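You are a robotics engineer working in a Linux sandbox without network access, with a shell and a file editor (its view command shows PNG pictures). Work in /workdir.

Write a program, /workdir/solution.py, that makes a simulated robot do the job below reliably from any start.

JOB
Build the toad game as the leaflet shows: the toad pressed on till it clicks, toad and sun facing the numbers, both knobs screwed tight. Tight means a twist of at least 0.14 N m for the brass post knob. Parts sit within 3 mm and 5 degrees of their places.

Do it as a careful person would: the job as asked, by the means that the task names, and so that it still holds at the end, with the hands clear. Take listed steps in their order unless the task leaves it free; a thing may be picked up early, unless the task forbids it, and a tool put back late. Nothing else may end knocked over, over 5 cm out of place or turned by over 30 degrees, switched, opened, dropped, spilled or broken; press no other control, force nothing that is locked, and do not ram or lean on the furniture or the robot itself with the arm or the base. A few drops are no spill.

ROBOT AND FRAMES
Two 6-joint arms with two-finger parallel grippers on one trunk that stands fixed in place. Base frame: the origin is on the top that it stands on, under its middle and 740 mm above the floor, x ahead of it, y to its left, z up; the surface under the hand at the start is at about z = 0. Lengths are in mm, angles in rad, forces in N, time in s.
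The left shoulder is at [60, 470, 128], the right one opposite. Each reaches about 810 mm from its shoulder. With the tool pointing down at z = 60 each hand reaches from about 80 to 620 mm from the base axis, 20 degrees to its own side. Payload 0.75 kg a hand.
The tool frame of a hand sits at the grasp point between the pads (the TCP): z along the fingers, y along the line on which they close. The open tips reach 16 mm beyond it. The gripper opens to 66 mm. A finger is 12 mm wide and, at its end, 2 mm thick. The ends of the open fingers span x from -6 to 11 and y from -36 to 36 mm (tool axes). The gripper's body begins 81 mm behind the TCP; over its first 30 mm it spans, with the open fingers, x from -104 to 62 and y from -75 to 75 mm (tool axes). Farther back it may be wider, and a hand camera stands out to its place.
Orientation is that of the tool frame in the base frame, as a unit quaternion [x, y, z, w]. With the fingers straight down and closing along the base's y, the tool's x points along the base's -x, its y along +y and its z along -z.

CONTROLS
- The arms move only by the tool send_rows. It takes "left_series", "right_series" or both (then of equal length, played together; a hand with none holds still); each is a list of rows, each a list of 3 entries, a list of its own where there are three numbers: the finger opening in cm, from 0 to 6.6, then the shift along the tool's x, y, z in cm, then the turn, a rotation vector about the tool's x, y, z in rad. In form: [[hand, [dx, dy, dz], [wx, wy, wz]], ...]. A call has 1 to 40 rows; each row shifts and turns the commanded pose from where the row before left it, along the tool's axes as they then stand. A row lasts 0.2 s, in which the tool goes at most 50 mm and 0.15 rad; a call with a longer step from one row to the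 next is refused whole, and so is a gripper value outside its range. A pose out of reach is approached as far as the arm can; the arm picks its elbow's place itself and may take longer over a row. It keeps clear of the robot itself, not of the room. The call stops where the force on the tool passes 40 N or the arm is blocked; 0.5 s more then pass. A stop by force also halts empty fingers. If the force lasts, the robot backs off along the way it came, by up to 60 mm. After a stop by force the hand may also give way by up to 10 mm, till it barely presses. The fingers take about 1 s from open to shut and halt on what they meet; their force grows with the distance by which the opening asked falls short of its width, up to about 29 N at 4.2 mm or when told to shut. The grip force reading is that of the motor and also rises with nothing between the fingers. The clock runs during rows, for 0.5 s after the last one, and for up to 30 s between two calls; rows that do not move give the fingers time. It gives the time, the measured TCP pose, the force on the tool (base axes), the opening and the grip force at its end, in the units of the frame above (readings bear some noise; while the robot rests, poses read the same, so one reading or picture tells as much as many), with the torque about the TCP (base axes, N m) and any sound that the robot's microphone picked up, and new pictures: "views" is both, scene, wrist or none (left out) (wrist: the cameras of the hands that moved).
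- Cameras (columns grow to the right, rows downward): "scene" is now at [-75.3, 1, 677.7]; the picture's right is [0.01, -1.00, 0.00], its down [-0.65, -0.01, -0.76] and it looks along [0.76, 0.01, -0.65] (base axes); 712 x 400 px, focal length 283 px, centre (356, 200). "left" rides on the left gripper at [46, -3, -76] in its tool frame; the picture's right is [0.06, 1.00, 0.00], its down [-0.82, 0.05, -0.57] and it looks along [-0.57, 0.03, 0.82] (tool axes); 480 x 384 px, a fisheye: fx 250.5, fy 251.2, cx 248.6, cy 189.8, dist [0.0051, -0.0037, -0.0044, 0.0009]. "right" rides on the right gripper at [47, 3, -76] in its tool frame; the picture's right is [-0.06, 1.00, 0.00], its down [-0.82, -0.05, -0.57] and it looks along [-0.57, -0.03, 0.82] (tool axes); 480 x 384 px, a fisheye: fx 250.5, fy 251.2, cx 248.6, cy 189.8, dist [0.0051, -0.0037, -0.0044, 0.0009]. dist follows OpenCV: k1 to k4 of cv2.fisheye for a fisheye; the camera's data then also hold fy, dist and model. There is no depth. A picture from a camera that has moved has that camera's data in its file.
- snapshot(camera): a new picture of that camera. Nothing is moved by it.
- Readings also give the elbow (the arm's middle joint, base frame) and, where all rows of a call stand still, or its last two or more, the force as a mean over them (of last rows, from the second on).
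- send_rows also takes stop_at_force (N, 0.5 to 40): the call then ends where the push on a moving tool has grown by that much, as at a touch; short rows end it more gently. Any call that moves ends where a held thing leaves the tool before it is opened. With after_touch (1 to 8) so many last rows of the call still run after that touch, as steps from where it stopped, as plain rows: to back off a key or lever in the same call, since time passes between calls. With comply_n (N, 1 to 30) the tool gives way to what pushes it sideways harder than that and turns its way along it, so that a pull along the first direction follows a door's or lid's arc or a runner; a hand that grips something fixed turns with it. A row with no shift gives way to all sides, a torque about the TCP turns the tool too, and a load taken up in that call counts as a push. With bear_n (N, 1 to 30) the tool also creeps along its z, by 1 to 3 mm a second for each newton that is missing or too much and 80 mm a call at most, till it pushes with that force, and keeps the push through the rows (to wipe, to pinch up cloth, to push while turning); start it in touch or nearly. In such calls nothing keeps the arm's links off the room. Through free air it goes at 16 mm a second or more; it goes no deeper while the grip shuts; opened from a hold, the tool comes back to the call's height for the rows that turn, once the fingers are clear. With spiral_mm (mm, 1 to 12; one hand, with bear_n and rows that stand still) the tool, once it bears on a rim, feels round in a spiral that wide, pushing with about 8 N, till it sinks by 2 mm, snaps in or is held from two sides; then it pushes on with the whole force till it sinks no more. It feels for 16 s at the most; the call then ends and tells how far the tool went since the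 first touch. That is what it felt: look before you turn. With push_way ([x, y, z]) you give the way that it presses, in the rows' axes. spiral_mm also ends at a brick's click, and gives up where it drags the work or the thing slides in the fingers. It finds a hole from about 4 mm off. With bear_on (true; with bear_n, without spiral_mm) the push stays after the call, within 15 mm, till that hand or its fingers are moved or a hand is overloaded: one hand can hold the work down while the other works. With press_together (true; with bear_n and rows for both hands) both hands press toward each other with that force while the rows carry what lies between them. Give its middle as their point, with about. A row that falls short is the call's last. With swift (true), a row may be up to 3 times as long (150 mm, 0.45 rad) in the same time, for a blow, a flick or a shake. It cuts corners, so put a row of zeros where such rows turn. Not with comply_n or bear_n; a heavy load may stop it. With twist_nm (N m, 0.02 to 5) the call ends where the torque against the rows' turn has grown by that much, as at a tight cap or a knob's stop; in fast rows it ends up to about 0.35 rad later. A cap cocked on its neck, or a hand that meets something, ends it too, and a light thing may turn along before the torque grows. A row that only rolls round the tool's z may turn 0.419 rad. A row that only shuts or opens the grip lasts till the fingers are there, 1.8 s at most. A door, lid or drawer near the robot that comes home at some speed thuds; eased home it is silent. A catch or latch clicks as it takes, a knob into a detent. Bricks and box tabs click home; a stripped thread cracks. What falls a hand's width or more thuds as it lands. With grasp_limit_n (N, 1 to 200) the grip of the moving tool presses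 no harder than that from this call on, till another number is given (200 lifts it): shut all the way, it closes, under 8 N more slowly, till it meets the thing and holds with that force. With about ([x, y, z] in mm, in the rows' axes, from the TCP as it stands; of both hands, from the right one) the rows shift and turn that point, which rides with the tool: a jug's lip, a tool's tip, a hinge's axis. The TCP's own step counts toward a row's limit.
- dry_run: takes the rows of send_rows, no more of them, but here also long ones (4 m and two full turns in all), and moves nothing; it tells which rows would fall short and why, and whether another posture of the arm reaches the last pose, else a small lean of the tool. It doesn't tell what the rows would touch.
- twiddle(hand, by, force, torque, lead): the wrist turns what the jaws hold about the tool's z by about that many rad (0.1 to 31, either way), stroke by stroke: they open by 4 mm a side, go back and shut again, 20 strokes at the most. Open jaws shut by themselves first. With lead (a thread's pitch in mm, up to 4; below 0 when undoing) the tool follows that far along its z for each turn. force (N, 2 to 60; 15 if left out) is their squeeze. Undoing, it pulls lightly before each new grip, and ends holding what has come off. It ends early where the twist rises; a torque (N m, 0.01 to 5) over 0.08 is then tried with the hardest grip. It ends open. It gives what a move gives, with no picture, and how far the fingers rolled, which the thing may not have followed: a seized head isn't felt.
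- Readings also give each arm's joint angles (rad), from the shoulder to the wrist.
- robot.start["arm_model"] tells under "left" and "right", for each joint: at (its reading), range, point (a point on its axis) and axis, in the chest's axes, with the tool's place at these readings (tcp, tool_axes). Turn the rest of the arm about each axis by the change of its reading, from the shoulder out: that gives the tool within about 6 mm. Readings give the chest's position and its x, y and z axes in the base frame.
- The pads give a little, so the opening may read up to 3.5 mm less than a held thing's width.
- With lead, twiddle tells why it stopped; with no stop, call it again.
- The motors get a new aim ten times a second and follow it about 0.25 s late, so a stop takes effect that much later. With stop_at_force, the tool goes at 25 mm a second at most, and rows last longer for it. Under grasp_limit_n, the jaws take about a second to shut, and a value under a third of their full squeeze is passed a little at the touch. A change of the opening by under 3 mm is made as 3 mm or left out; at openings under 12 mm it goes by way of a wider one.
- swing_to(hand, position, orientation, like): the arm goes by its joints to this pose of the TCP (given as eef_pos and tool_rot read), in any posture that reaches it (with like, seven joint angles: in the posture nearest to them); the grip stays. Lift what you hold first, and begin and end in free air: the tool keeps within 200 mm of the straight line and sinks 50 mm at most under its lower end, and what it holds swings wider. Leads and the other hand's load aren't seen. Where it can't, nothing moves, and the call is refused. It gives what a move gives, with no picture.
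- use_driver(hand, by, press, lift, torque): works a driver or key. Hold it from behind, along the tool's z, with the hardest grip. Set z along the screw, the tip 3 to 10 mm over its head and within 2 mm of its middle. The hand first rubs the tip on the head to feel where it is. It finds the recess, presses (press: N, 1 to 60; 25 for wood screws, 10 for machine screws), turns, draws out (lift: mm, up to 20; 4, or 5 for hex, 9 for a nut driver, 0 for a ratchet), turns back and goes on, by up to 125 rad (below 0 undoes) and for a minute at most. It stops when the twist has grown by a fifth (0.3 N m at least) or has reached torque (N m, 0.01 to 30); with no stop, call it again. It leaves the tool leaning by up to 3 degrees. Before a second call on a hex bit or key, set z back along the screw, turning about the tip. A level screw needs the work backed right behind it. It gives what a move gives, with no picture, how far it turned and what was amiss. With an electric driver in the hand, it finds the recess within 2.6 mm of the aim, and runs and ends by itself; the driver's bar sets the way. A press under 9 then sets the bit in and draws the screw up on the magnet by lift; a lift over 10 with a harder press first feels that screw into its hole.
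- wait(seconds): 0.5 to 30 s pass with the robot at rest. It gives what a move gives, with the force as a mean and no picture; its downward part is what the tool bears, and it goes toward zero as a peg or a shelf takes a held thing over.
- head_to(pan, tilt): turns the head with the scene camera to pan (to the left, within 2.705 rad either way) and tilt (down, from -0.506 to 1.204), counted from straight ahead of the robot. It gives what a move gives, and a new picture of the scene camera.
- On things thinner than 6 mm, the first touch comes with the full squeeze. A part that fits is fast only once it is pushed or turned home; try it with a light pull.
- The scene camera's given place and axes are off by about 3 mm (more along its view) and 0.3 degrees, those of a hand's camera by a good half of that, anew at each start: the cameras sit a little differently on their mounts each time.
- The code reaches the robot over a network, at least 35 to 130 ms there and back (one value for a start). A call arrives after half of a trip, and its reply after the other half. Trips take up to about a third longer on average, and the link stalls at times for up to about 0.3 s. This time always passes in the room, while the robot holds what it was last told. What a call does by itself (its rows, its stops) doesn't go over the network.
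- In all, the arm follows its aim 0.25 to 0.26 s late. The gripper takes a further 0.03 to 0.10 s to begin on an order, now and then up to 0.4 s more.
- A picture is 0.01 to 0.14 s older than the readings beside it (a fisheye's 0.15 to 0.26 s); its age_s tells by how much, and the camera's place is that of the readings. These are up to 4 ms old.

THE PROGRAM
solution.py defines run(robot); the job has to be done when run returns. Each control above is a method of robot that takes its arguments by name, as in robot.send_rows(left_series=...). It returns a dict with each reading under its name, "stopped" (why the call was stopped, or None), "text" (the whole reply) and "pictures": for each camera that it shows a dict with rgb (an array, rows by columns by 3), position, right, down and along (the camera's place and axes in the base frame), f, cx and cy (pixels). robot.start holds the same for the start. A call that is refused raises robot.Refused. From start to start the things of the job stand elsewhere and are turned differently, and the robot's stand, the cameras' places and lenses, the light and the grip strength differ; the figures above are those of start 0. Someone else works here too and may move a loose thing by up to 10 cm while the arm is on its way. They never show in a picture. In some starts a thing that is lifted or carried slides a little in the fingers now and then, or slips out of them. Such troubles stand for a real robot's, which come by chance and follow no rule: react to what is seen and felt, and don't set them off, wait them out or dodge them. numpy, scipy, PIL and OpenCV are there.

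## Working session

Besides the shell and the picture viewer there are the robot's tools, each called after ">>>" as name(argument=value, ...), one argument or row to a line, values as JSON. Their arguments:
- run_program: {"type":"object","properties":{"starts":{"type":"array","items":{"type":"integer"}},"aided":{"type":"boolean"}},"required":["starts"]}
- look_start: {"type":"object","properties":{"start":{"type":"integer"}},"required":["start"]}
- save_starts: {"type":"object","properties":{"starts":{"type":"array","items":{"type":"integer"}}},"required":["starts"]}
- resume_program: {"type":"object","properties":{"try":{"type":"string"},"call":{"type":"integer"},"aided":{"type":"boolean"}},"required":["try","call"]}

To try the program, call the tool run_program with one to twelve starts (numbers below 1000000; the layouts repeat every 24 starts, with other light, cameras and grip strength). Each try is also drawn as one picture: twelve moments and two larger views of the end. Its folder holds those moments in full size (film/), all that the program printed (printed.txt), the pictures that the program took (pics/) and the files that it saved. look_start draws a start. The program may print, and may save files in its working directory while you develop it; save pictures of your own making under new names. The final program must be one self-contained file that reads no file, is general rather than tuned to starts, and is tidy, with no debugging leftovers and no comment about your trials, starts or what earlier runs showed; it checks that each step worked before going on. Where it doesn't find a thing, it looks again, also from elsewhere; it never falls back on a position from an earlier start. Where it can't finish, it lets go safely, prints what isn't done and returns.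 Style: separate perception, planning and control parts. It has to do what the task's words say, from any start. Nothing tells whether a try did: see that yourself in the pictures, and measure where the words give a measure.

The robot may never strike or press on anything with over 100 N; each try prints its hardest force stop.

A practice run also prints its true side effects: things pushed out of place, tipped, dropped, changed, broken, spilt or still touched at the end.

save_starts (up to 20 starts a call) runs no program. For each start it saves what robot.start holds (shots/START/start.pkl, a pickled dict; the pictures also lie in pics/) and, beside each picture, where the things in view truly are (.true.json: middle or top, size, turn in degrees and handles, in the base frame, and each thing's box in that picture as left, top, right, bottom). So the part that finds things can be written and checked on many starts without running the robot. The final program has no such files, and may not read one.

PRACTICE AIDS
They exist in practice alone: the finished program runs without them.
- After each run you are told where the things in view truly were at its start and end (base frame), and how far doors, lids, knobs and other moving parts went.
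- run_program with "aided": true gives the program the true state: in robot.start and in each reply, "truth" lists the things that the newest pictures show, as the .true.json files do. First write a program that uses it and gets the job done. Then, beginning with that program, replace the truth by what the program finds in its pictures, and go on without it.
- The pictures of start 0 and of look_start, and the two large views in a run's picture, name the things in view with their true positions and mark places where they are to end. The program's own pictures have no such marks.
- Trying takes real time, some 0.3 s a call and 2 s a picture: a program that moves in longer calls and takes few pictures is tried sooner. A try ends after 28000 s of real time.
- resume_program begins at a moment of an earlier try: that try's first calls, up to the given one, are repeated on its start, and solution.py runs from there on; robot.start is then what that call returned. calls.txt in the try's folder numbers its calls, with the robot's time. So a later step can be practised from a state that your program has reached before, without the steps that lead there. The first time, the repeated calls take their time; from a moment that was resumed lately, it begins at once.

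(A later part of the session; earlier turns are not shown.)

```bash
cd /workdir && ls && ls src tools && wc -l src/*.py && cat src/a_geometry.py
```

```text
pics
runs
shots
solution.py
src
start0
tools
view
src:
a_geometry.py
b_models.py
c_vision.py
d_scene.py
e_kinematics.py
f_planner.py
g_station.py
h_job.py

tools:
__pycache__
build.py
crop.py
dev.py
hook.py
kin.py
m1.py
m2.py
m3.py
m4.py
m5.py
m6.py
m7.py
m8.py
mont.py
mv.py
old_geometry.py
old_vision.py
plot.py
t1.py
t10.py
t11.py
t12.py
t13.py
t14.py
t15.py
t16.py
t2.py
t3.py
t4.py
t5.py
t6.py
t7.py
t8.py
t9.py
tab.py
x_drag.py
x_err.py
x_model.py
x_survey.py
  282 src/a_geometry.py
  198 src/b_models.py
  335 src/c_vision.py
  197 src/d_scene.py
  135 src/e_kinematics.py
  143 src/f_planner.py
  225 src/g_station.py
  137 src/h_job.py
 1652 total
import functools
import itertools
import math
import time

import cv2
import numpy as np
from scipy import ndimage
from scipy.spatial import ConvexHull
from scipy.spatial.distance import cdist
from scipy.spatial.transform import Rotation


class Trouble(Exception):
    """Something did not work as planned."""


# =============================================================================
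# GEOMETRY: poses are 4 x 4 matrices, lengths are mm, angles rad
# =============================================================================
DEG = math.pi / 180
EX, EY, EZ = np.eye(3)


def unit(v):
    v = np.asarray(v, float)
    return v / np.maximum(np.linalg.norm(v, axis=-1, keepdims=True), 1e-12)


def norm(v):
    return float(np.linalg.norm(v))


def wrap(angle, period=2 * math.pi):
    return (angle + period / 2) % period - period / 2


def pose(rotation=None, position=None):
    T = np.eye(4)
    if rotation is not None:
        T[:3, :3] = rotation
    if position is not None:
        T[:3, 3] = position
    return T


def shift(x=0.0, y=0.0, z=0.0):
    return pose(position=(x, y, z))


def rotation(vector):
    return cv2.Rodrigues(np.asarray(vector, float).reshape(3, 1))[0]


def rotvec(R):
    return Rotation.from_matrix(R[:3, :3]).as_rotvec()


def turn(axis, angle):
    """The pose that turns about a unit axis; a stack of them for a row of angles."""
    angle, cross = np.asarray(angle, float)[..., None, None], np.zeros((4, 4))
    cross[:3, :3] = np.cross(np.eye(3), axis)
    return np.eye(4) + np.sin(angle) * cross + (1 - np.cos(angle)) * (cross @ cross)


def slide(axis, distance):
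    """The pose that shifts along an axis; a stack of them for a row of distances."""
    return np.eye(4) + np.asarray(distance, float)[..., None, None] * (pose(position=axis) - np.eye(4))


def combos(*factors):
    """All products of one pose from each factor, which is a pose or a stack of them."""
    poses = np.eye(4)[None]
    for factor in factors:
        poses = (poses[:, None] @ np.reshape(factor, (1, -1, 4, 4))).reshape(-1, 4, 4)
    return poses


def span(low, high, step):
    return np.arange(low, high + step / 100, step)


def turns(axis, step_deg, low_deg=0, high_deg=359):
    return turn(axis, span(low_deg, high_deg, step_deg) * DEG)


def flat(x, y, yaw, z=0.0):
    """An upright pose."""
    return shift(x, y, z) @ turn(EZ, yaw)


def inv(T):
    back = np.array(T, float)
    back[..., :3, :3] = np.swapaxes(T[..., :3, :3], -1, -2)
    back[..., :3, 3:] = -back[..., :3, :3] @ T[..., :3, 3:]
    return back


def apply(T, points):
    """The points moved by a pose, or by each of a stack of poses."""
    return np.asarray(points, float) @ np.swapaxes(T[..., :3, :3], -1, -2) + (T[:, None, :3, 3] if T.ndim > 2 else T[:3, 3])


def moved(T, vector):
    """T shifted along the axes of the frame that it is given in."""
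    return pose(position=vector) @ T


def yaw_of(T):
    return math.atan2(T[1, 0] - T[0, 1], T[0, 0] + T[1, 1])


def tilt_of(T):
    return math.acos(np.clip(T[2, 2], -1, 1))


def step_pose(step):
    """The pose of a small step: three shifts, then a rotation vector."""
    return pose(rotation(step[3:]), step[:3])


def step_between(A, B):
    """The step, in the axes of A, that leads from A to B."""
    D = inv(A) @ B
    return np.r_[D[:3, 3], rotvec(D)]


def blend(A, B, share):
    return A @ step_pose(step_between(A, B) * share)


def gap_between(A, B):
    step = step_between(A, B)
    return norm(step[:3]), norm(step[3:])


class Solid:
    """A convex body, given by its corners in the frame `place`, in which its bounding box is taken too."""

    def __init__(self, corners, colour, place=np.eye(4), edges=True):
        low, high = np.min(corners, axis=0), np.max(corners, axis=0)
        self.box_pose, self.box_half = place @ pose(position=(low + high) / 2), (high - low) / 2
        self.corners = apply(place, corners)
        self.colour, self.has_edges = colour, edges
        self.hull = ConvexHull(self.corners)
        _, first = np.unique(self.hull.equations.round(4) + 0.0, axis=0, return_index=True)
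        self.planes = self.hull.equations[first]
        self.centre = (self.corners.min(0) + self.corners.max(0)) / 2
        self.radius = np.linalg.norm(self.corners - self.centre, axis=1).max()

    def depth(self, points):
        """Below zero inside; outside, a lower bound of the distance."""
        return (points @ self.planes[:, :3].T + self.planes[:, 3]).max(-1)

    def creases(self):
        """Each edge as its two ends and the normals of its two faces."""
        hull = self.hull
        for i, others in enumerate(hull.neighbors):
            for k, j in enumerate(others):
                a, b = hull.equations[i, :3], hull.equations[j, :3]
                if i < j and a @ b < 0.9999:
                    p, q = self.corners[np.delete(hull.simplices[i], k)]
                    yield p, q, a, b

    def skin(self, spacing):
        """Points spread evenly over the faces, with their normals."""
        a, b, c = self.corners[self.hull.simplices].transpose(1, 0, 2)
        area = np.cumsum(np.linalg.norm(np.cross(b - a, c - a), axis=1) / 2)
        k = np.arange(int(area[-1] / spacing ** 2) + 1)
        face = np.searchsorted(area, (k + 0.5) / len(k) * area[-1])
        u, v = np.sqrt((0.5 + k * 0.7548777) % 1)[:, None], ((0.5 + k * 0.5698403) % 1)[:, None]
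        return (1 - u) * a[face] + u * (1 - v) * b[face] + u * v * c[face], self.hull.equations[face, :3]

    def crossing(self, eye, rays):
        """Where the rays eye + t * ray enter and leave."""
        slope = rays @ self.planes[:, :3].T
        height = self.planes[:, :3] @ eye + self.planes[:, 3]
        t = -height / np.where(np.abs(slope) < 1e-9, 1e-9, slope)
        entering = slope <= -1e-9
        return np.where(entering, t, -np.inf).max(1), np.where(entering, np.inf, t).min(1)


def box(xs, ys, zs, colour, **options):
    return Solid(list(itertools.product(xs, ys, zs)), colour, **options)


def prism(outline, ys, colour, **options):
    """A convex outline in x and z, drawn out along y."""
    return Solid([(x, y, z) for x, z in outline for y in ys], colour, **options)


def ring(radius, sides):
    angles = np.arange(sides) * 2 * math.pi / sides
    return radius * np.c_[np.cos(angles), np.sin(angles)]


def lathe(profile, colour, place=np.eye(4), sides=24, stretch=1.0, **options):
    """A convex body of revolution about z; the profile lists radius and height."""
    corners = [(x, y, z) for radius, z in profile for x, y in ring(radius, sides)]
    return Solid(np.multiply(corners, stretch), colour, place, **options)


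def ellipsoid(radii, colour, place):
    profile = [(math.cos(a), math.sin(a)) for a in np.linspace(-1.35, 1.35, 8)]
    return lathe(profile, colour, place, sides=16, stretch=np.multiply(radii, 1.012))


class Shape:
    """A thing made of convex solids, with the points that vision and planning work on.

    Edge points have a direction and two face normals; a soft edge shows only as an outline.
    Holes are round and go through along z: x, y, radius, bottom, top.
    """

    def __init__(self, solids, spacing=2.0, holes=(), symmetries=()):
        self.solids, self.holes, self.spacing = solids, holes, spacing
        self.symmetries = [np.eye(4), *symmetries]
        self.corners = np.vstack([solid.corners for solid in solids])
        self.low, self.high = self.corners.min(0), self.corners.max(0)
        self.centre = (self.low + self.high) / 2
        self.radius = np.linalg.norm(self.corners - self.centre, axis=1).max()
        self.box_poses = np.array([solid.box_pose for solid in solids])
        self.box_halves = np.array([solid.box_half for solid in solids])
        self._sample_edges()
        self._sample_skin()

    def depth(self, points):
        depth = np.min([solid.depth(points) for solid in self.solids], axis=0)
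        for x, y, radius, _, _ in self.holes:
            depth = np.maximum(depth, radius - np.hypot(points[:, 0] - x, points[:, 1] - y))
        return depth

    def _sample_edges(self):
        rows = [np.zeros((0, 13))]
        for solid in self.solids:
            for p, q, a, b in solid.creases() if solid.has_edges else ():
                count = max(1, round(norm(q - p) / self.spacing))
                along = (np.arange(count)[:, None] + 0.5) / count
                rest = np.r_[unit(q - p), a, b, norm(q - p) / count]
                rows.append(np.c_[p + along * (q - p), np.tile(rest, (count, 1))])
        rows = np.vstack(rows)
        point, a, b = rows[:, :3], rows[:, 6:9], rows[:, 9:12]
        across = unit(a - b)
        beside_a, beside_b = (self.depth(point + 0.1 * n + 0.2 * side * across) < 0 for n, side in ((a, 1), (b, -1)))
        beyond = self.depth(point + 0.15 * unit(a + b)) < 0
        free = ~beside_a & ~beside_b & ~beyond
        inner = beyond & (beside_a != beside_b)
        rows[inner & beside_a, 6:9] = rows[inner & beside_a, 9:12]
        rows[inner & beside_b, 9:12] = rows[inner & beside_b, 6:9]
        soft = np.sum(a * b, axis=1) > math.cos(35 * DEG)
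        rows = np.c_[rows, soft & free][free | inner]
        for x, y, radius, _, top in self.holes:
            out = np.c_[ring(1, round(6.3 * radius / self.spacing)), np.zeros(round(6.3 * radius / self.spacing))]
            rest = np.tile([self.spacing, 0], (len(out), 1))
            rows = np.vstack([rows, np.c_[out * radius + (x, y, top), np.cross(EZ, out), np.tile(EZ, (len(out), 1)), -out, rest]])
        self.point, self.direction, self.normal_a, self.normal_b = (rows[:, k:k + 3] for k in (0, 3, 6, 9))
        self.length, self.soft = rows[:, 12], rows[:, 13] > 0

    def _sample_skin(self):
        parts = [(*solid.skin(2 * self.spacing), solid.colour) for solid in self.solids]
        points, normals = np.vstack([p[0] for p in parts]), np.vstack([p[1] for p in parts])
        colours = np.concatenate([[p[2]] * len(p[0]) for p in parts])
        outer = (self.depth(points + 0.2 * normals) > 0) & (self.depth(points - 0.2 * normals) < 0)
        self.skin, self.skin_normal, self.skin_colour = points[outer], normals[outer], colours[outer]

    def hit(self, eye, rays):
        """The least t at which each ray eye + t * ray meets the shape; inf where it misses."""
        nearest = np.full(len(rays), np.inf)
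        ways = unit(rays)

        def passing(body, index):
            offset = body.centre - eye
            return index[offset @ offset - np.maximum(ways[index] @ offset, 0) ** 2 < body.radius ** 2]

        close = passing(self, np.arange(len(rays)))
        for solid in self.solids if len(close) else ():
            near = passing(solid, close)
            if len(near):
                enter, leave = solid.crossing(eye, rays[near])
                met = (enter < leave) & (leave > 0)
                nearest[near[met]] = np.minimum(nearest[near[met]], enter[met])
        return nearest
```

```bash
cd /workdir && cat src/b_models.py
```

```text
# =============================================================================
# MODELS: each thing stands on z = 0 of its own frame; the game's front is -y
# =============================================================================
SIGNS = (1, -1)
HALF_TURN = turn(EZ, math.pi)
FLOOR_Z, LEDGE_Z, WALL_Z, POST_Z, STUD_Z = 8.0, 56.0, 64.0, 104.0, 117.0
TRAY_Z, RIM_Z, DECK_REST_Z, WHEEL_HUB_Z = 5.0, 12.0, 23.0, 10.8
POSTS = [np.array([122.0 * a, 98.0 * b]) for a in SIGNS for b in SIGNS]
RACKS = {"sun board": (122,), "side board": (76, 30), "divider": (-16, -62)}


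def cabinet_shape():
    def wood(xs, ys, zs, side=1):
        return box(np.multiply(xs, side), ys, zs, "wood")

    solids = [wood((-100, 100), (-78, 78), (0, FLOOR_Z)), wood((-134, 134), (86.2, 110), (0, WALL_Z)),
              wood((-110.2, 110.2), (78, 86.2), (0, LEDGE_Z)), wood((-110.2, 110.2), (-110, -78), (0, 28)),
              wood((-110.2, 110.2), (-110, -86.2), (LEDGE_Z, WALL_Z))]
    upper = (WALL_Z, POST_Z)
    for side in SIGNS:
        solids += [wood(*ranges, side) for ranges in (
            ((110.2, 134), (-110, 86.2), (0, WALL_Z)), ((100, 110.2), (-86.2, 78), (0, LEDGE_Z)),
            ((110.2, 118.5), (86.2, 95.6), upper), ((125.5, 134), (86.2, 94), upper),
            ((117, 134), (94, 110), upper), ((110.2, 117), (102.6, 110), upper),
            ((110.2, 118.5), (-94, -86.2), upper), ((125.5, 134), (-94, -86.2), upper), ((110.2, 134), (-110, -94), upper))]
        for rib in ((26, 30.6), (39.6, 44)):
            solids += [wood(rib, (68.4, 78), (FLOOR_Z, 48), side), wood(rib, (-78, -68.4), (FLOOR_Z, 28), side)]
        solids.append(lathe([(2.8, POST_Z), (2.8, STUD_Z - 1.5), (1.8, STUD_Z - 0.5)], "brass", shift(124.6 * side, 101), sides=12))
    return Shape(solids, 2.5)


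def deck_shape():
    peg = [(a * half, 30 + b * half, z) for a in SIGNS for b in SIGNS for half, z in ((7, 8), (7, 18.2), (5.7, 19.8))]
    solids = [box((-109, 109), (-85, 85), (0, 8), "green"), Solid(peg, "brass")]
    for side in SIGNS:
        solids += [lathe([(2.9, 8), (2.9, 15.8), (1.9, 17)], "brass", shift(x * side, -45), sides=12) for x in (44, 96)]
        xs = (21.5 * side, 25.5 * side)
        solids.append(box(xs, (-54, -36), (8, 23.2), "brass"))
        prong = ((3.1, 23.2), (9, 23.2), (9, 33.8), (5.9, 33.8), (3.1, 28.5))
        solids += [Solid([(x, y * half - 45, z) for x in xs for y, z in prong], "brass") for half in SIGNS]
    holes = [(70 * a, 45 * b, 15.8, 0, 8) for a in SIGNS for b in SIGNS] + [(0, -45, 17.7, 0, 8)]
    return Shape(solids, 2.0, holes)


def board_shape(length, height, colour, dome=None, prints=()):
    solids = [box((-length / 2, length / 2), (-3, 3), (0, height), colour), *prints]
    if dome:
        outline = [(dome[0] * math.cos(a), height + dome[1] * math.sin(a)) for a in np.linspace(0, math.pi, 25)]
        solids.append(prism(outline, (-3, 3), colour))
    return Shape(solids, 2.0, symmetries=() if prints else [HALF_TURN])


def toad_shape():
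    def lump(radii, centre, pitch_deg=0, colour="brass"):
        return ellipsoid(radii, colour, shift(*centre) @ turn(EX, pitch_deg * DEG))

    solids = [lathe([(22.6, 0), (22.6, 15.7)], "brass", sides=32), lump((17.4, 21.6, 13.6), (0, 3.1, 28.9), -34),
              lump((15.6, 12.7, 5.8), (0, -15, 47.2), -29), lump((14.4, 9.1, 4.8), (0, -19.8, 33.9), 19),
              lump((12, 8.9, 4.9), (0, -17, 41.4), colour="dark")]
    for side in SIGNS:
        solids += [lump((5.9, 12.2, 6.4), (16.9 * side, 7, 19.9)), lump((4.5, 4.5, 10.4), (11.7 * side, -12.8, 22)),
                   lump((4.3, 3.9, 4.2), (9.7 * side, -10.7, 52.2))]
    return Shape(solids, 2.0)


def wheel_shape():
    hub = shift(z=WHEEL_HUB_Z)
    solids = [lathe([(2.2, -31), (2.2, 31)], "chrome", hub @ turn(EY, math.pi / 2), sides=12)]
    solids += [box((-18.9, 18.9), (-13.9, 13.9), (-1.4, 1.4), "yellow", place=hub @ turn(EX, side * math.pi / 4)) for side in SIGNS]
    rolls = combos(hub, turns(EX, 90), inv(hub), turns(EZ, 180))
    return Shape(solids, 1.5, symmetries=rolls[1:])


def bridge_shape():
    solids = [lathe([(7.35, 0), (7.35, 12.8)], "chrome", shift(26 * side), sides=16) for side in SIGNS]
    angles = np.linspace(0, math.pi, 17)
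    for a, b in zip(angles, angles[1:]):
        outline = [((27.6 + k) * math.cos(t), 12.1 + (22.9 + k) * math.sin(t)) for t in (a, b) for k in (-1.6, 1.6)]
        solids.append(prism(outline, (-5.9, 5.9), "chrome"))
    return Shape(solids, 1.5, symmetries=[HALF_TURN])


def knob_shape():
    dome = [(12.6 * math.cos(a), 12.1 + 6.6 * math.sin(a)) for a in np.linspace(0, 1.35, 5)]
    solids = [lathe([(12.9, 2.5), (12.9, 12.1)], "brass"), lathe(dome, "brass"), lathe([(9.4, 0), (9.4, 2.5)], "brass")]
    return Shape(solids, 1.5, symmetries=turns(EZ, 15)[1:])


def tray_shape(extras):
    def outline(inset):
        return [(a * 116 + (14 - inset) * math.cos(t), b * 136 + (14 - inset) * math.sin(t))
                for k, (a, b) in enumerate(((1, 1), (-1, 1), (-1, -1), (1, -1))) for t in (k + np.linspace(0, 1, 3)) * math.pi / 2]

    outer, inner = outline(0), outline(3)
    solids = [Solid([(x, y, z) for x, y in inner for z in (0, TRAY_Z)], "grey", edges=False)]
    for k in range(len(outer)):
        solids.append(Solid([(*rim[j], z) for rim in (outer, inner) for j in (k - 1, k) for z in (0, RIM_Z)], "grey"))
    return Shape(solids + extras, 4.0)


def leaflet_shape():
    solids = [box((-210, 210), (-96, 96), (0, 1.5), "paper"),
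              box((-210, 210), (-1, 1), (0, 302), "paper", place=shift(0, -92, 2) @ turn(EX, -29.6 * DEG))]
    for side in SIGNS:
        strut = [(126 * side + t, y, z) for t in SIGNS for y, z in ((-88, 1.5), (84, 1.5), (28, 208))]
        solids.append(Solid(strut, "paper"))
    return Shape(solids, 6.0)


def finger_solids(opening):
    """Both fingers in the tool frame."""
    def inner(z):
        return 0.1 * (14 - z)

    sections = ((14, (1, 11.3), 1.3), (-15, (-9, 17.6), 9), (-40, (-17.8, 22.6), 14.5), (-57, (-23, 22.6), 16))
    blade = [(x, inner(z) + t, z) for z, xs, thickness in sections for x in xs for t in (0, thickness)]
    lobe = [(20.5 + x, inner(z - 52) + t, z - 52) for x, z in ring(9.3, 12) for t in (0, 16.5)]
    root = [(x, y, z) for x in (-16, 21.4) for z in (-80, -58) for y in (inner(z), 25)]
    return [Solid(np.add(corners, (0, opening / 2, 0)) * (1, side, 1), "dark", edges=corners is blade)
            for corners in (blade, lobe, root) for side in SIGNS]


@functools.cache
def hand_shape(opening):
    body = [((-22, 28), (-72, 72), (-112, -80)), ((-30, 24), (-30, 30), (-225, -112)), ((-104, -30), (-23, 23), (-148, -104))]
    return Shape(finger_solids(opening) + [box(*ranges, "dark", edges=False) for ranges in body], 3.0)


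SUN = lathe([(18.5, 3), (18.5, 3.05)], "yellow", shift(z=57.5) @ turn(EX, math.pi / 2))
LUGS = [box((54 * a, 66 * a), (y + 3.6 * b, y + 9.6 * b), (TRAY_Z, 17), "pale")
        for ys in RACKS.values() for y in ys for a in SIGNS for b in SIGNS]
SHAPES = {
    "cabinet": cabinet_shape(), "deck": deck_shape(), "toad": toad_shape(), "wheel": wheel_shape(),
    "bridge": bridge_shape(), "knob": knob_shape(), "leaflet": leaflet_shape(),
    "divider": board_shape(154, 46, "pale"), "side board": board_shape(186, 40, "red", (50, 14)),
    "sun board": board_shape(232, 40, "cream", (72, 66), [SUN]),
    "board tray": tray_shape(LUGS), "deck tray": tray_shape([]),
}
SHAPES["full board tray"] = tray_shape([Solid(solid.corners, solid.colour, shift(0, y, TRAY_Z)) for kind, ys in RACKS.items()
                                        for y in ys for solid in SHAPES[kind].solids if solid is not SUN])

# The leaflet's steps in their order, with the places in the cabinet's frame.
STEPS = [
    ("divider", [flat(35 * side, 0, math.pi / 2, FLOOR_Z) for side in SIGNS]),
    ("deck", [shift(z=LEDGE_Z)]),
    ("toad", [shift(0, 30, WALL_Z)]),
    ("wheel", [shift(0, -45, LEDGE_Z + 14.8)]),
    ("bridge", [shift(70 * side, -45, WALL_Z) for side in SIGNS]),
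    ("sun board", [shift(0, 99.1, WALL_Z)]),
    ("side board", [flat(122 * side, 0, math.pi / 2, WALL_Z) for side in SIGNS]),
    ("knob", [shift(124.6 * side, 101, POST_Z) for side in SIGNS]),
]

UPPER_ARM_SHAPE = Shape([box((-24, 24), (-24, 24), (0, 300), "dark", edges=False), box((-30, 90), (-42, 42), (265, 335), "dark", edges=False)], 30)
FOREARM_SHAPE = Shape([box((-half, half), (-half, half), zs, "dark", edges=False) for half, zs in ((38, (0, 80)), (24, (80, 190)), (38, (190, 330)))], 30)
OPEN = 66.0
UPPER_ARM, FOREARM, HAND = (60.0, 0.0, 300.0), 300.0, 199.7
JOINT_AXES = (EZ, EY, EY, EZ, EY, EZ)
JOINT_LOW = np.array([-2.9, -1.7, 0.6, -2.9, 0.2, -2.92])
JOINT_HIGH = np.array([2.9, 1.15, 2.95, 2.9, 2.1, 2.92])
JOINT_WEIGHT = np.array([550.0, 500.0, 400.0, 200.0, 220.0, 110.0])


class Linkage:
    """The kinematics of one arm; all methods take stacks of joint vectors or poses too."""

    def __init__(self, shoulder):
        self.shoulder = np.asarray(shoulder, float)
        mirror = -np.sign(shoulder[1])
        self.signs = np.array([mirror, 1, 1, mirror, 1, mirror])
        self.lengths = [pose(position=p) for p in (shoulder, 0 * EZ, UPPER_ARM, FOREARM * EZ, 0 * EZ, 0 * EZ)]

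    def frames(self, q):
        T, frames = np.eye(4), []
        for k, axis in enumerate(JOINT_AXES):
            T = T @ self.lengths[k] @ turn(axis, self.signs[k] * q[..., k])
            frames.append(T)
        return frames + [T @ shift(z=HAND)]

    def tool(self, q):
        return self.frames(q)[-1]

    def joints(self, T, limited=True):
        """The elbow-up joint angles for tool poses; nan where there are none."""
        R = T[..., :3, :3]
        wrist = T[..., :3, 3] - HAND * R[..., 2] - self.shoulder
        upper, knee = norm(UPPER_ARM), math.atan2(UPPER_ARM[0], UPPER_ARM[2])
        cosine = (np.sum(wrist ** 2, axis=-1) - upper ** 2 - FOREARM ** 2) / (2 * upper * FOREARM)
        bend = np.arccos(np.clip(cosine, -1, 1))
        heading = np.arctan2(wrist[..., 1], wrist[..., 0])
        lean = (np.arctan2(np.hypot(wrist[..., 0], wrist[..., 1]), wrist[..., 2])
                - np.arctan2(FOREARM * np.sin(bend), upper + FOREARM * np.cos(bend)))
        M = (turn(EY, -lean - bend) @ turn(EZ, -heading))[..., :3, :3] @ R
        q = self.signs * np.stack([heading, lean - knee, bend + knee, np.arctan2(M[..., 1, 2], M[..., 0, 2]),
                                   np.arccos(np.clip(M[..., 2, 2], -1, 1)), np.arctan2(M[..., 2, 1], -M[..., 2, 0])], axis=-1)
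        if limited:
            q[np.any((q < JOINT_LOW) | (q > JOINT_HIGH), axis=-1)] = np.nan
        return q
```

```bash
cd /workdir && cat src/c_vision.py
```

```text
# =============================================================================
# PERCEPTION: pictures, and models fitted to their edges and colours
# =============================================================================
# Ranges of log(red / green), log(blue / green) and log(green), each taken relative to the table top.
COLOURS = {
    "wood": ((0.11, 0.62), (-0.6, 0.15), (-4.0, -0.25)), "pale": ((0.06, 0.5), (-0.6, -0.04), (-2.0, 0.4)),
    "red": ((0.5, 2.5), (-0.6, 0.35), (-4.0, 0.0)), "green": ((-1.2, -0.25), (-0.5, 0.15), (-3.0, 0.3)),
    "brass": ((-0.1, 0.45), (-3.0, -0.33), (-2.5, 0.5)), "yellow": ((-0.1, 0.3), (-3.0, -0.38), (-1.6, 0.5)),
    "cream": ((-0.06, 0.12), (-0.25, 0.06), (-1.1, 0.5)), "grey": ((-0.2, 0.0), (0.07, 0.32), (-1.2, 0.2)),
}


class Picture:
    """One picture with its lens; points are given in the camera's frame (right, down, along)."""

    def __init__(self, data):
        self.rgb = np.asarray(data["rgb"])
        self.height, self.width = self.rgb.shape[:2]
        self.focal = np.array([data["f"], data.get("fy", data["f"])], float)
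        self.middle = np.array([data["cx"], data["cy"]], float) - 0.5
        self.lens = np.asarray(data["dist"], float) if data.get("model") == "fisheye" else None
        axes = Rotation.from_matrix(np.c_[data["right"], data["down"], data["along"]]).as_matrix()
        self.reported = pose(axes, data["position"])
        tone = np.sqrt(self.rgb.astype(np.float32) / 255 + 0.02)
        self.tone = cv2.GaussianBlur(tone, (0, 0), 0.6)
        self.white = np.array([190.0, 172.0, 140.0])
        self._maps = {}

    def colour_map(self, colour):
        """How well each pixel fits a colour, from 0 to 1."""
        if colour not in self._maps:
            red, green, blue = np.log((cv2.GaussianBlur(self.rgb.astype(np.float32), (0, 0), 0.7) + 2) / self.white).T
            fits = [np.clip(0.5 + np.minimum(value - low, high - value) / fade, 0, 1)
                    for value, (low, high), fade in zip((red - green, blue - green, green), COLOURS[colour], (0.08, 0.1, 0.3))]
            self._maps[colour] = np.ascontiguousarray(np.prod(fits, axis=0).T, np.float32)
        return self._maps[colour]

    def edge_maps(self, blur):
        """For eight directions, by how much each pixel is more of an edge than its surroundings."""
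        if blur not in self._maps:
            smooth = cv2.GaussianBlur(self.tone, (0, 0), 0.6)
            gx, gy = (cv2.Sobel(smooth, cv2.CV_32F, dx, 1 - dx, scale=1 / 8) for dx in (1, 0))
            xx, xy, yy = (gx * gx).mean(2), (gx * gy).mean(2), (gy * gy).mean(2)
            angle, strength = 0.5 * np.arctan2(2 * xy, xx - yy), (xx + yy) / (xx + yy + 0.015 ** 2)
            layers = [(strength * np.cos(angle - k * math.pi / 8) ** 8).astype(np.float32) for k in range(8)]
            self._maps[blur] = np.array([cv2.GaussianBlur(a, (0, 0), blur) - cv2.GaussianBlur(a, (0, 0), 3 * blur + 2) for a in layers]) * blur
        return self._maps[blur]

    def _bend(self, angle):
        k, square = self.lens, angle * angle
        return angle * (1 + square * (k[0] + square * (k[1] + square * (k[2] + square * k[3]))))

    def project(self, points):
        if self.lens is None:
            return points[..., :2] / np.maximum(points[..., 2:], 1.0) * self.focal + self.middle
        side = np.maximum(np.hypot(points[..., 0], points[..., 1]), 1e-9)
        bent = self._bend(np.minimum(np.arctan2(side, points[..., 2]), 1.7))
        return points[..., :2] * (bent / side)[..., None] * self.focal + self.middle

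    def rays(self, pixels):
        plane = (np.asarray(pixels, float) - self.middle) / self.focal
        if self.lens is None:
            return unit(np.concatenate([plane, np.ones_like(plane[..., :1])], axis=-1))
        bent = np.maximum(np.linalg.norm(plane, axis=-1, keepdims=True), 1e-9)
        angle = bent.copy()
        for _ in range(4):
            angle += bent - self._bend(angle)
        return np.concatenate([plane / bent * np.sin(angle), np.cos(angle)], axis=-1)

    def slopes(self, points):
        """How the pixels change with the points: n x 2 x 3."""
        here = self.project(points)
        return np.stack([(self.project(points + 0.01 * axis) - here) / 0.01 for axis in np.eye(3)], axis=-1)

    def grid(self, step):
        """Every so many pixels, as rows by columns by 2."""
        return np.stack(np.meshgrid(np.arange(0, self.width, step), np.arange(0, self.height, step)), axis=-1) + (step - 1) / 2

    def contains(self, pixels, margin=3):
        inside = np.all((pixels >= margin) & (pixels <= np.array([self.width, self.height]) - 1 - margin), axis=-1)
        if self.lens is None:
            return inside
        return inside & (np.linalg.norm(pixels - self.middle, axis=-1) < 262 - margin)


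def lookup(image, pixels):
    """The image at the pixels (... x 2), interpolated."""
    grid = pixels.reshape(-1, 2).astype(np.float32)
    count = len(grid)
    grid = np.resize(grid, (count // 512 + 1, 512, 2)) if count else np.zeros((1, 512, 2), np.float32)
    values = cv2.remap(image, grid, None, cv2.INTER_LINEAR, borderMode=cv2.BORDER_REPLICATE)
    return values.reshape(-1, *image.shape[2:])[:count].reshape(pixels.shape[:-1] + image.shape[2:])


class Link:
    """A pose that a fit may change; it is drawn back to its home."""

    def __init__(self, T):
        self.T, self.home = T.copy(), T.copy()
        self.covariance = np.zeros((6, 6))

    def set(self, T):
        self.T, self.home = T.copy(), T.copy()

    def accept(self, looseness):
        """Moves the home to where a fit has put the link, along the axes on which it is loose."""
        loose = np.r_[np.broadcast_to(looseness[0], 3) > 0.4, np.broadcast_to(looseness[1], 3) > 0.4]
        self.home = self.home @ step_pose(step_between(self.home, self.T) * loose)


def chain_pose(chain):
    return functools.reduce(np.matmul, [link.T for link in chain], np.eye(4))


class Item:
    """A shape at the end of a chain of links."""

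    def __init__(self, shape, chain):
        self.shape, self.chain = shape, list(chain)

    @property
    def T(self):
        return chain_pose(self.chain)


class View:
    """A picture, the links to its camera, the items that may show in it, where it is blind, and its loose links."""

    def __init__(self, picture, chain, items=(), blind=None, free=()):
        self.picture, self.chain, self.items, self.free = picture, list(chain), list(items), dict(free)
        self.blind = np.zeros((picture.height, picture.width), np.uint8) if blind is None else blind

    @property
    def T(self):
        return chain_pose(self.chain)

    def pixels(self, points):
        return self.picture.project(apply(inv(self.T), points))

    def first_hits(self, rays, without=()):
        """For rays from the camera (base axes), how many of their lengths away the nearest item lies."""
        eye, nearest = self.T[:3, 3], np.full(len(rays), np.inf)
        for item in self.items:
            if item not in without:
                back = inv(item.T)
                nearest = np.minimum(nearest, item.shape.hit(apply(back, eye), rays @ back[:3, :3].T))
        return nearest

    def in_sight(self, points):
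        """Which points of the base frame the picture shows."""
        local = apply(inv(self.T), points)
        pixels = self.picture.project(local)
        shown = self.picture.contains(pixels) & (local[:, 2] > 5) & (lookup(self.blind, pixels) == 0)
        rays = points[shown] - self.T[:3, 3]
        shown[shown] = self.first_hits(rays) > 1 - 0.6 / np.linalg.norm(rays, axis=1)
        return shown

    def shows_well(self, points):
        """Which points of the ground a small thing would be seen on, whole and from near enough."""
        near = np.linalg.norm(points - self.T[:3, 3], axis=1) < 1.5 * self.picture.focal[0]
        return near & self.in_sight(points + 4 * EZ) & self.in_sight(points + 30 * EZ)

    def depth_map(self, without=(), step=3):
        """How far each pixel sees; 0 where the picture is blind."""
        grid = self.picture.grid(step)
        depth = self.first_hits(self.picture.rays(grid.reshape(-1, 2)) @ self.T[:3, :3].T, without).reshape(grid.shape[:2])
        depth = np.where(self.picture.contains(grid), depth, 0).repeat(step, 0).repeat(step, 1)
        return np.where(self.blind, 0, depth[:self.picture.height, :self.picture.width])

    def edges(self, item):
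        """The item's visible edge points: their index and the number of pixels that each stands for."""
        shape = item.shape
        to_camera = inv(self.T) @ item.T
        sight = unit(inv(to_camera)[:3, 3] - shape.point)
        a, b = np.sum(sight * shape.normal_a, axis=1), np.sum(sight * shape.normal_b, axis=1)
        index = np.flatnonzero(np.where(shape.soft, a * b < 0, (a > 0) | (b > 0)))
        index = index[self.in_sight(apply(item.T, shape.point[index] + 0.1 * (shape.normal_a[index] + shape.normal_b[index])))]
        ends = [self.picture.project(apply(to_camera, shape.point[index] + k * shape.direction[index])) for k in (0, 1)]
        return index, np.linalg.norm(ends[1] - ends[0], axis=1) * shape.length[index]

    def colour_share(self, item):
        """How well the item's visible skin has its colours, and how many pixels it covers."""
        shape, T = item.shape, item.T
        stride = len(shape.skin) // 600 + 1
        skin, normal, colours = shape.skin[::stride], shape.skin_normal[::stride], shape.skin_colour[::stride]
        sight = apply(inv(T), self.T[:3, 3]) - skin
        facing = np.sum(unit(sight) * normal, axis=1)
        shown = (facing > 0.15) & np.isin(colours, list(COLOURS))
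        shown[shown] = self.in_sight(apply(T, skin[shown] + 0.3 * normal[shown]))
        area = stride * facing * (2 * shape.spacing * self.picture.focal[0]) ** 2 / np.sum(sight ** 2, axis=1)
        pixels = self.pixels(apply(T, skin))
        good = sum(area[mine] @ lookup(self.picture.colour_map(colour), pixels[mine])
                   for colour in set(colours[shown]) for mine in [shown & (colours == colour)])
        return good / max(area[shown].sum(), 1e-9), area[shown].sum()


class EdgeMatch:
    """The edges of a picture that lie near the edge points of one item."""
    CANDIDATES = 4

    def __init__(self, view, item):
        self.view, self.item = view, item
        self.index, self.extent = view.edges(item)
        self.points = item.shape.point[self.index]

    def seek(self, reach):
        view = self.view
        to_camera = inv(view.T) @ self.item.T
        self.origin = view.picture.project(apply(to_camera, self.points))
        tangent = unit(view.picture.project(apply(to_camera, self.points + self.item.shape.direction[self.index])) - self.origin)
        self.normal = np.c_[-tangent[:, 1], tangent[:, 0]]
        offsets = np.arange(-reach - 1.5, reach + 1.6, 0.5)
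        line = self.origin[:, None] + offsets[:, None] * self.normal[:, None]
        profile = sum(lookup(view.picture.tone, line + k * tangent[:, None]) for k in (-1.5, 0, 1.5)) / 3
        slope = np.sqrt(np.mean((profile[:, 2:] - profile[:, :-2]) ** 2, axis=2))
        before, here, after = slope[:, :-2], slope[:, 1:-1], slope[:, 2:]
        strength = np.where((here > before) & (here >= after), here, 0)
        place = offsets[2:-2] + 0.25 * (before - after) / np.minimum(before - 2 * here + after, -1e-9)
        best = np.argsort(-strength, axis=1)[:, :self.CANDIDATES]
        strength = np.take_along_axis(strength, best, 1)
        self.offset = np.where(strength > 0, np.take_along_axis(place, best, 1), 0)
        self.trust = strength ** 2 / (strength ** 2 + 0.012 ** 2) * np.sqrt(np.minimum(strength / 0.05, 1))

    def residuals(self, spread):
        """For each point: the way to the edge in pixels, how much it counts, and the point in the camera's frame."""
        local = apply(inv(self.view.T) @ self.item.T, self.points)
        misses = self.offset - np.sum((self.view.picture.project(local) - self.origin) * self.normal, axis=1)[:, None]
        shares = self.trust * np.exp(-0.5 * (misses / spread) ** 2)
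        total = shares.sum(1)
        return (shares * misses).sum(1) / (total + 1e-9), total / (total + 0.15), local

    def borne_out(self):
        """The length in pixels of the item's edges that the picture bears out."""
        return float(self.residuals(0.7)[1] @ self.extent) / 0.87


def link_slopes(chain, sign, world, pull, columns, jacobian):
    """Adds how the residuals change with each free link of a chain."""
    T = np.eye(4)
    for link in chain:
        T = T @ link.T
        if link in columns:
            rows = np.c_[pull @ T[:3, :3], np.cross(world - T[:3, 3], pull) @ T[:3, :3]]
            jacobian[:, columns[link]:columns[link] + 6] += sign * rows


COARSE_FIT, FINE_FIT = (4.0, 2.8, 1.8, 1.1, 0.7), (2.0, 1.1, 0.7)


def fit(sightings, free, spreads=FINE_FIT):
    """Moves the free links so that the items' edges meet those in the pictures.

    Sightings pair a view with an item; `free` tells for each link how far it may stray from its home,
    in mm and in degrees about its own axes. The spreads are the pixel tolerances of the rounds.
    """
    columns = {link: 6 * k for k, link in enumerate(free)}
    stiffness = np.concatenate([np.r_[np.broadcast_to(mm, 3), np.broadcast_to(deg, 3) * DEG] for mm, deg in free.values()]) ** -2.0
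    for k, spread in enumerate(spreads):
        if k == 0 or spread == 1.1:
            matches = [EdgeMatch(view, item) for view, item in sightings]
        for match in matches:
            match.seek(math.ceil(2.5 * spread))
        for _ in range(3):
            hessian = np.diag(stiffness)
            push = stiffness * np.concatenate([step_between(link.T, link.home) for link in free])
            for match in matches:
                if not len(match.points):
                    continue
                miss, share, local = match.residuals(spread)
                camera = match.view.T
                pull = np.einsum("ni,nij->nj", match.normal, match.view.picture.slopes(local)) @ camera[:3, :3].T
                jacobian = np.zeros((len(miss), len(push)))
                link_slopes(match.item.chain, 1, apply(camera, local), pull, columns, jacobian)
                link_slopes(match.view.chain, -1, apply(camera, local), pull, columns, jacobian)
                weighted = jacobian.T * (share * match.extent / (10 * spread ** 2))
                hessian += weighted @ jacobian
                push += weighted @ miss
            covariance = np.linalg.inv(hessian)
            step = covariance @ push
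            for link, column in columns.items():
                link.T = link.T @ step_pose(step[column:column + 6])
                link.covariance = covariance[column:column + 6, column:column + 6]
    return matches


def support(matches):
    """The share of the visible edges that the pictures bear out; little that is visible counts for little."""
    return sum(match.borne_out() for match in matches) / (sum(match.extent.sum() for match in matches) + 12)


def pose_scores(picture, depth, shape, poses, count, blur):
    """For poses of a shape in the camera's frame: the sums of its edge and colour fits, and of their weights."""
    def seen(points):
        local = apply(poses, points).astype(np.float32)
        pixels = picture.project(local)
        column = np.clip(pixels[..., 0] + 0.5, 0, picture.width - 1).astype(int)
        row = np.clip(pixels[..., 1] + 0.5, 0, picture.height - 1).astype(int)
        return local, pixels, row, column, (local[..., 2] > 5) & (np.linalg.norm(local, axis=-1) < depth[row, column] + 5)

    def facing(points, normals):
        return eyes @ normals.T - np.sum(points * normals, axis=1)

    eyes, random, sums = inv(poses)[:, :3, 3], np.random.default_rng(0), np.zeros((4, len(poses)))
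    odds = shape.length * np.where(shape.soft, 0.5, 1)
    k = random.choice(len(odds), count * (4 if shape.soft.mean() > 0.5 else 1), p=odds / odds.sum())
    local, pixels, row, column, shown = seen(shape.point[k])
    a, b = facing(shape.point[k], shape.normal_a[k]), facing(shape.point[k], shape.normal_b[k])
    weight = shown * np.where(shape.soft[k], 2.0 * (a * b < 0), (a > 0) | (b > 0))
    along = picture.project(local + shape.direction[k] @ np.swapaxes(poses[:, :3, :3], 1, 2)) - pixels
    layer = np.round(np.arctan2(along[..., 1], along[..., 0]) * 8 / math.pi + 4).astype(int) % 8
    sums[0], sums[1] = np.sum(weight * picture.edge_maps(blur)[layer, row, column], axis=1), weight.sum(1)
    for colour in set(shape.skin_colour) & set(COLOURS):
        mine = np.flatnonzero(shape.skin_colour == colour)
        k = random.choice(mine, math.ceil(count * len(mine) / len(shape.skin)))
        _, _, row, column, shown = seen(shape.skin[k])
        weight = shown * np.maximum(facing(shape.skin[k], shape.skin_normal[k]), 0) / np.linalg.norm(eyes, axis=1)[:, None]
        sums[2] += np.sum(weight * picture.colour_map(colour)[row, column], axis=1)
        sums[3] += weight.sum(1)
    return sums


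def best_poses(views, item, poses, keep, blur=1.6):
    """Those of many poses of an item that suit the views best, no two of them alike."""
    shape, depths = item.shape, [view.depth_map([item]) for view in views]
    for count, survivors in ((24, len(poses) // 12 + 300), (90, 300), (400, 300)):
        sums = np.hstack([sum(pose_scores(view.picture, depth, shape, inv(view.T) @ poses[k:k + 1500], count, blur)
                              for view, depth in zip(views, depths)) for k in range(0, len(poses), 1500)])
        scores = sums[0] / (sums[1] + 0.08 * count) + 0.8 * sums[2] / (sums[3] + 0.02 * count)
        poses = poses[np.argsort(-scores)[:survivors]]
    chosen, corners = [], np.array(list(itertools.product(*zip(shape.low, shape.high))))
    while len(poses) and len(chosen) < keep:
        chosen.append(poses[0])
        apart = np.min([np.linalg.norm(apply(poses, corners) - apply(poses[0] @ S, corners), axis=-1).max(1) for S in shape.symmetries], axis=0)
        poses = poses[apart > 5 + 0.08 * shape.radius]
    return chosen
```

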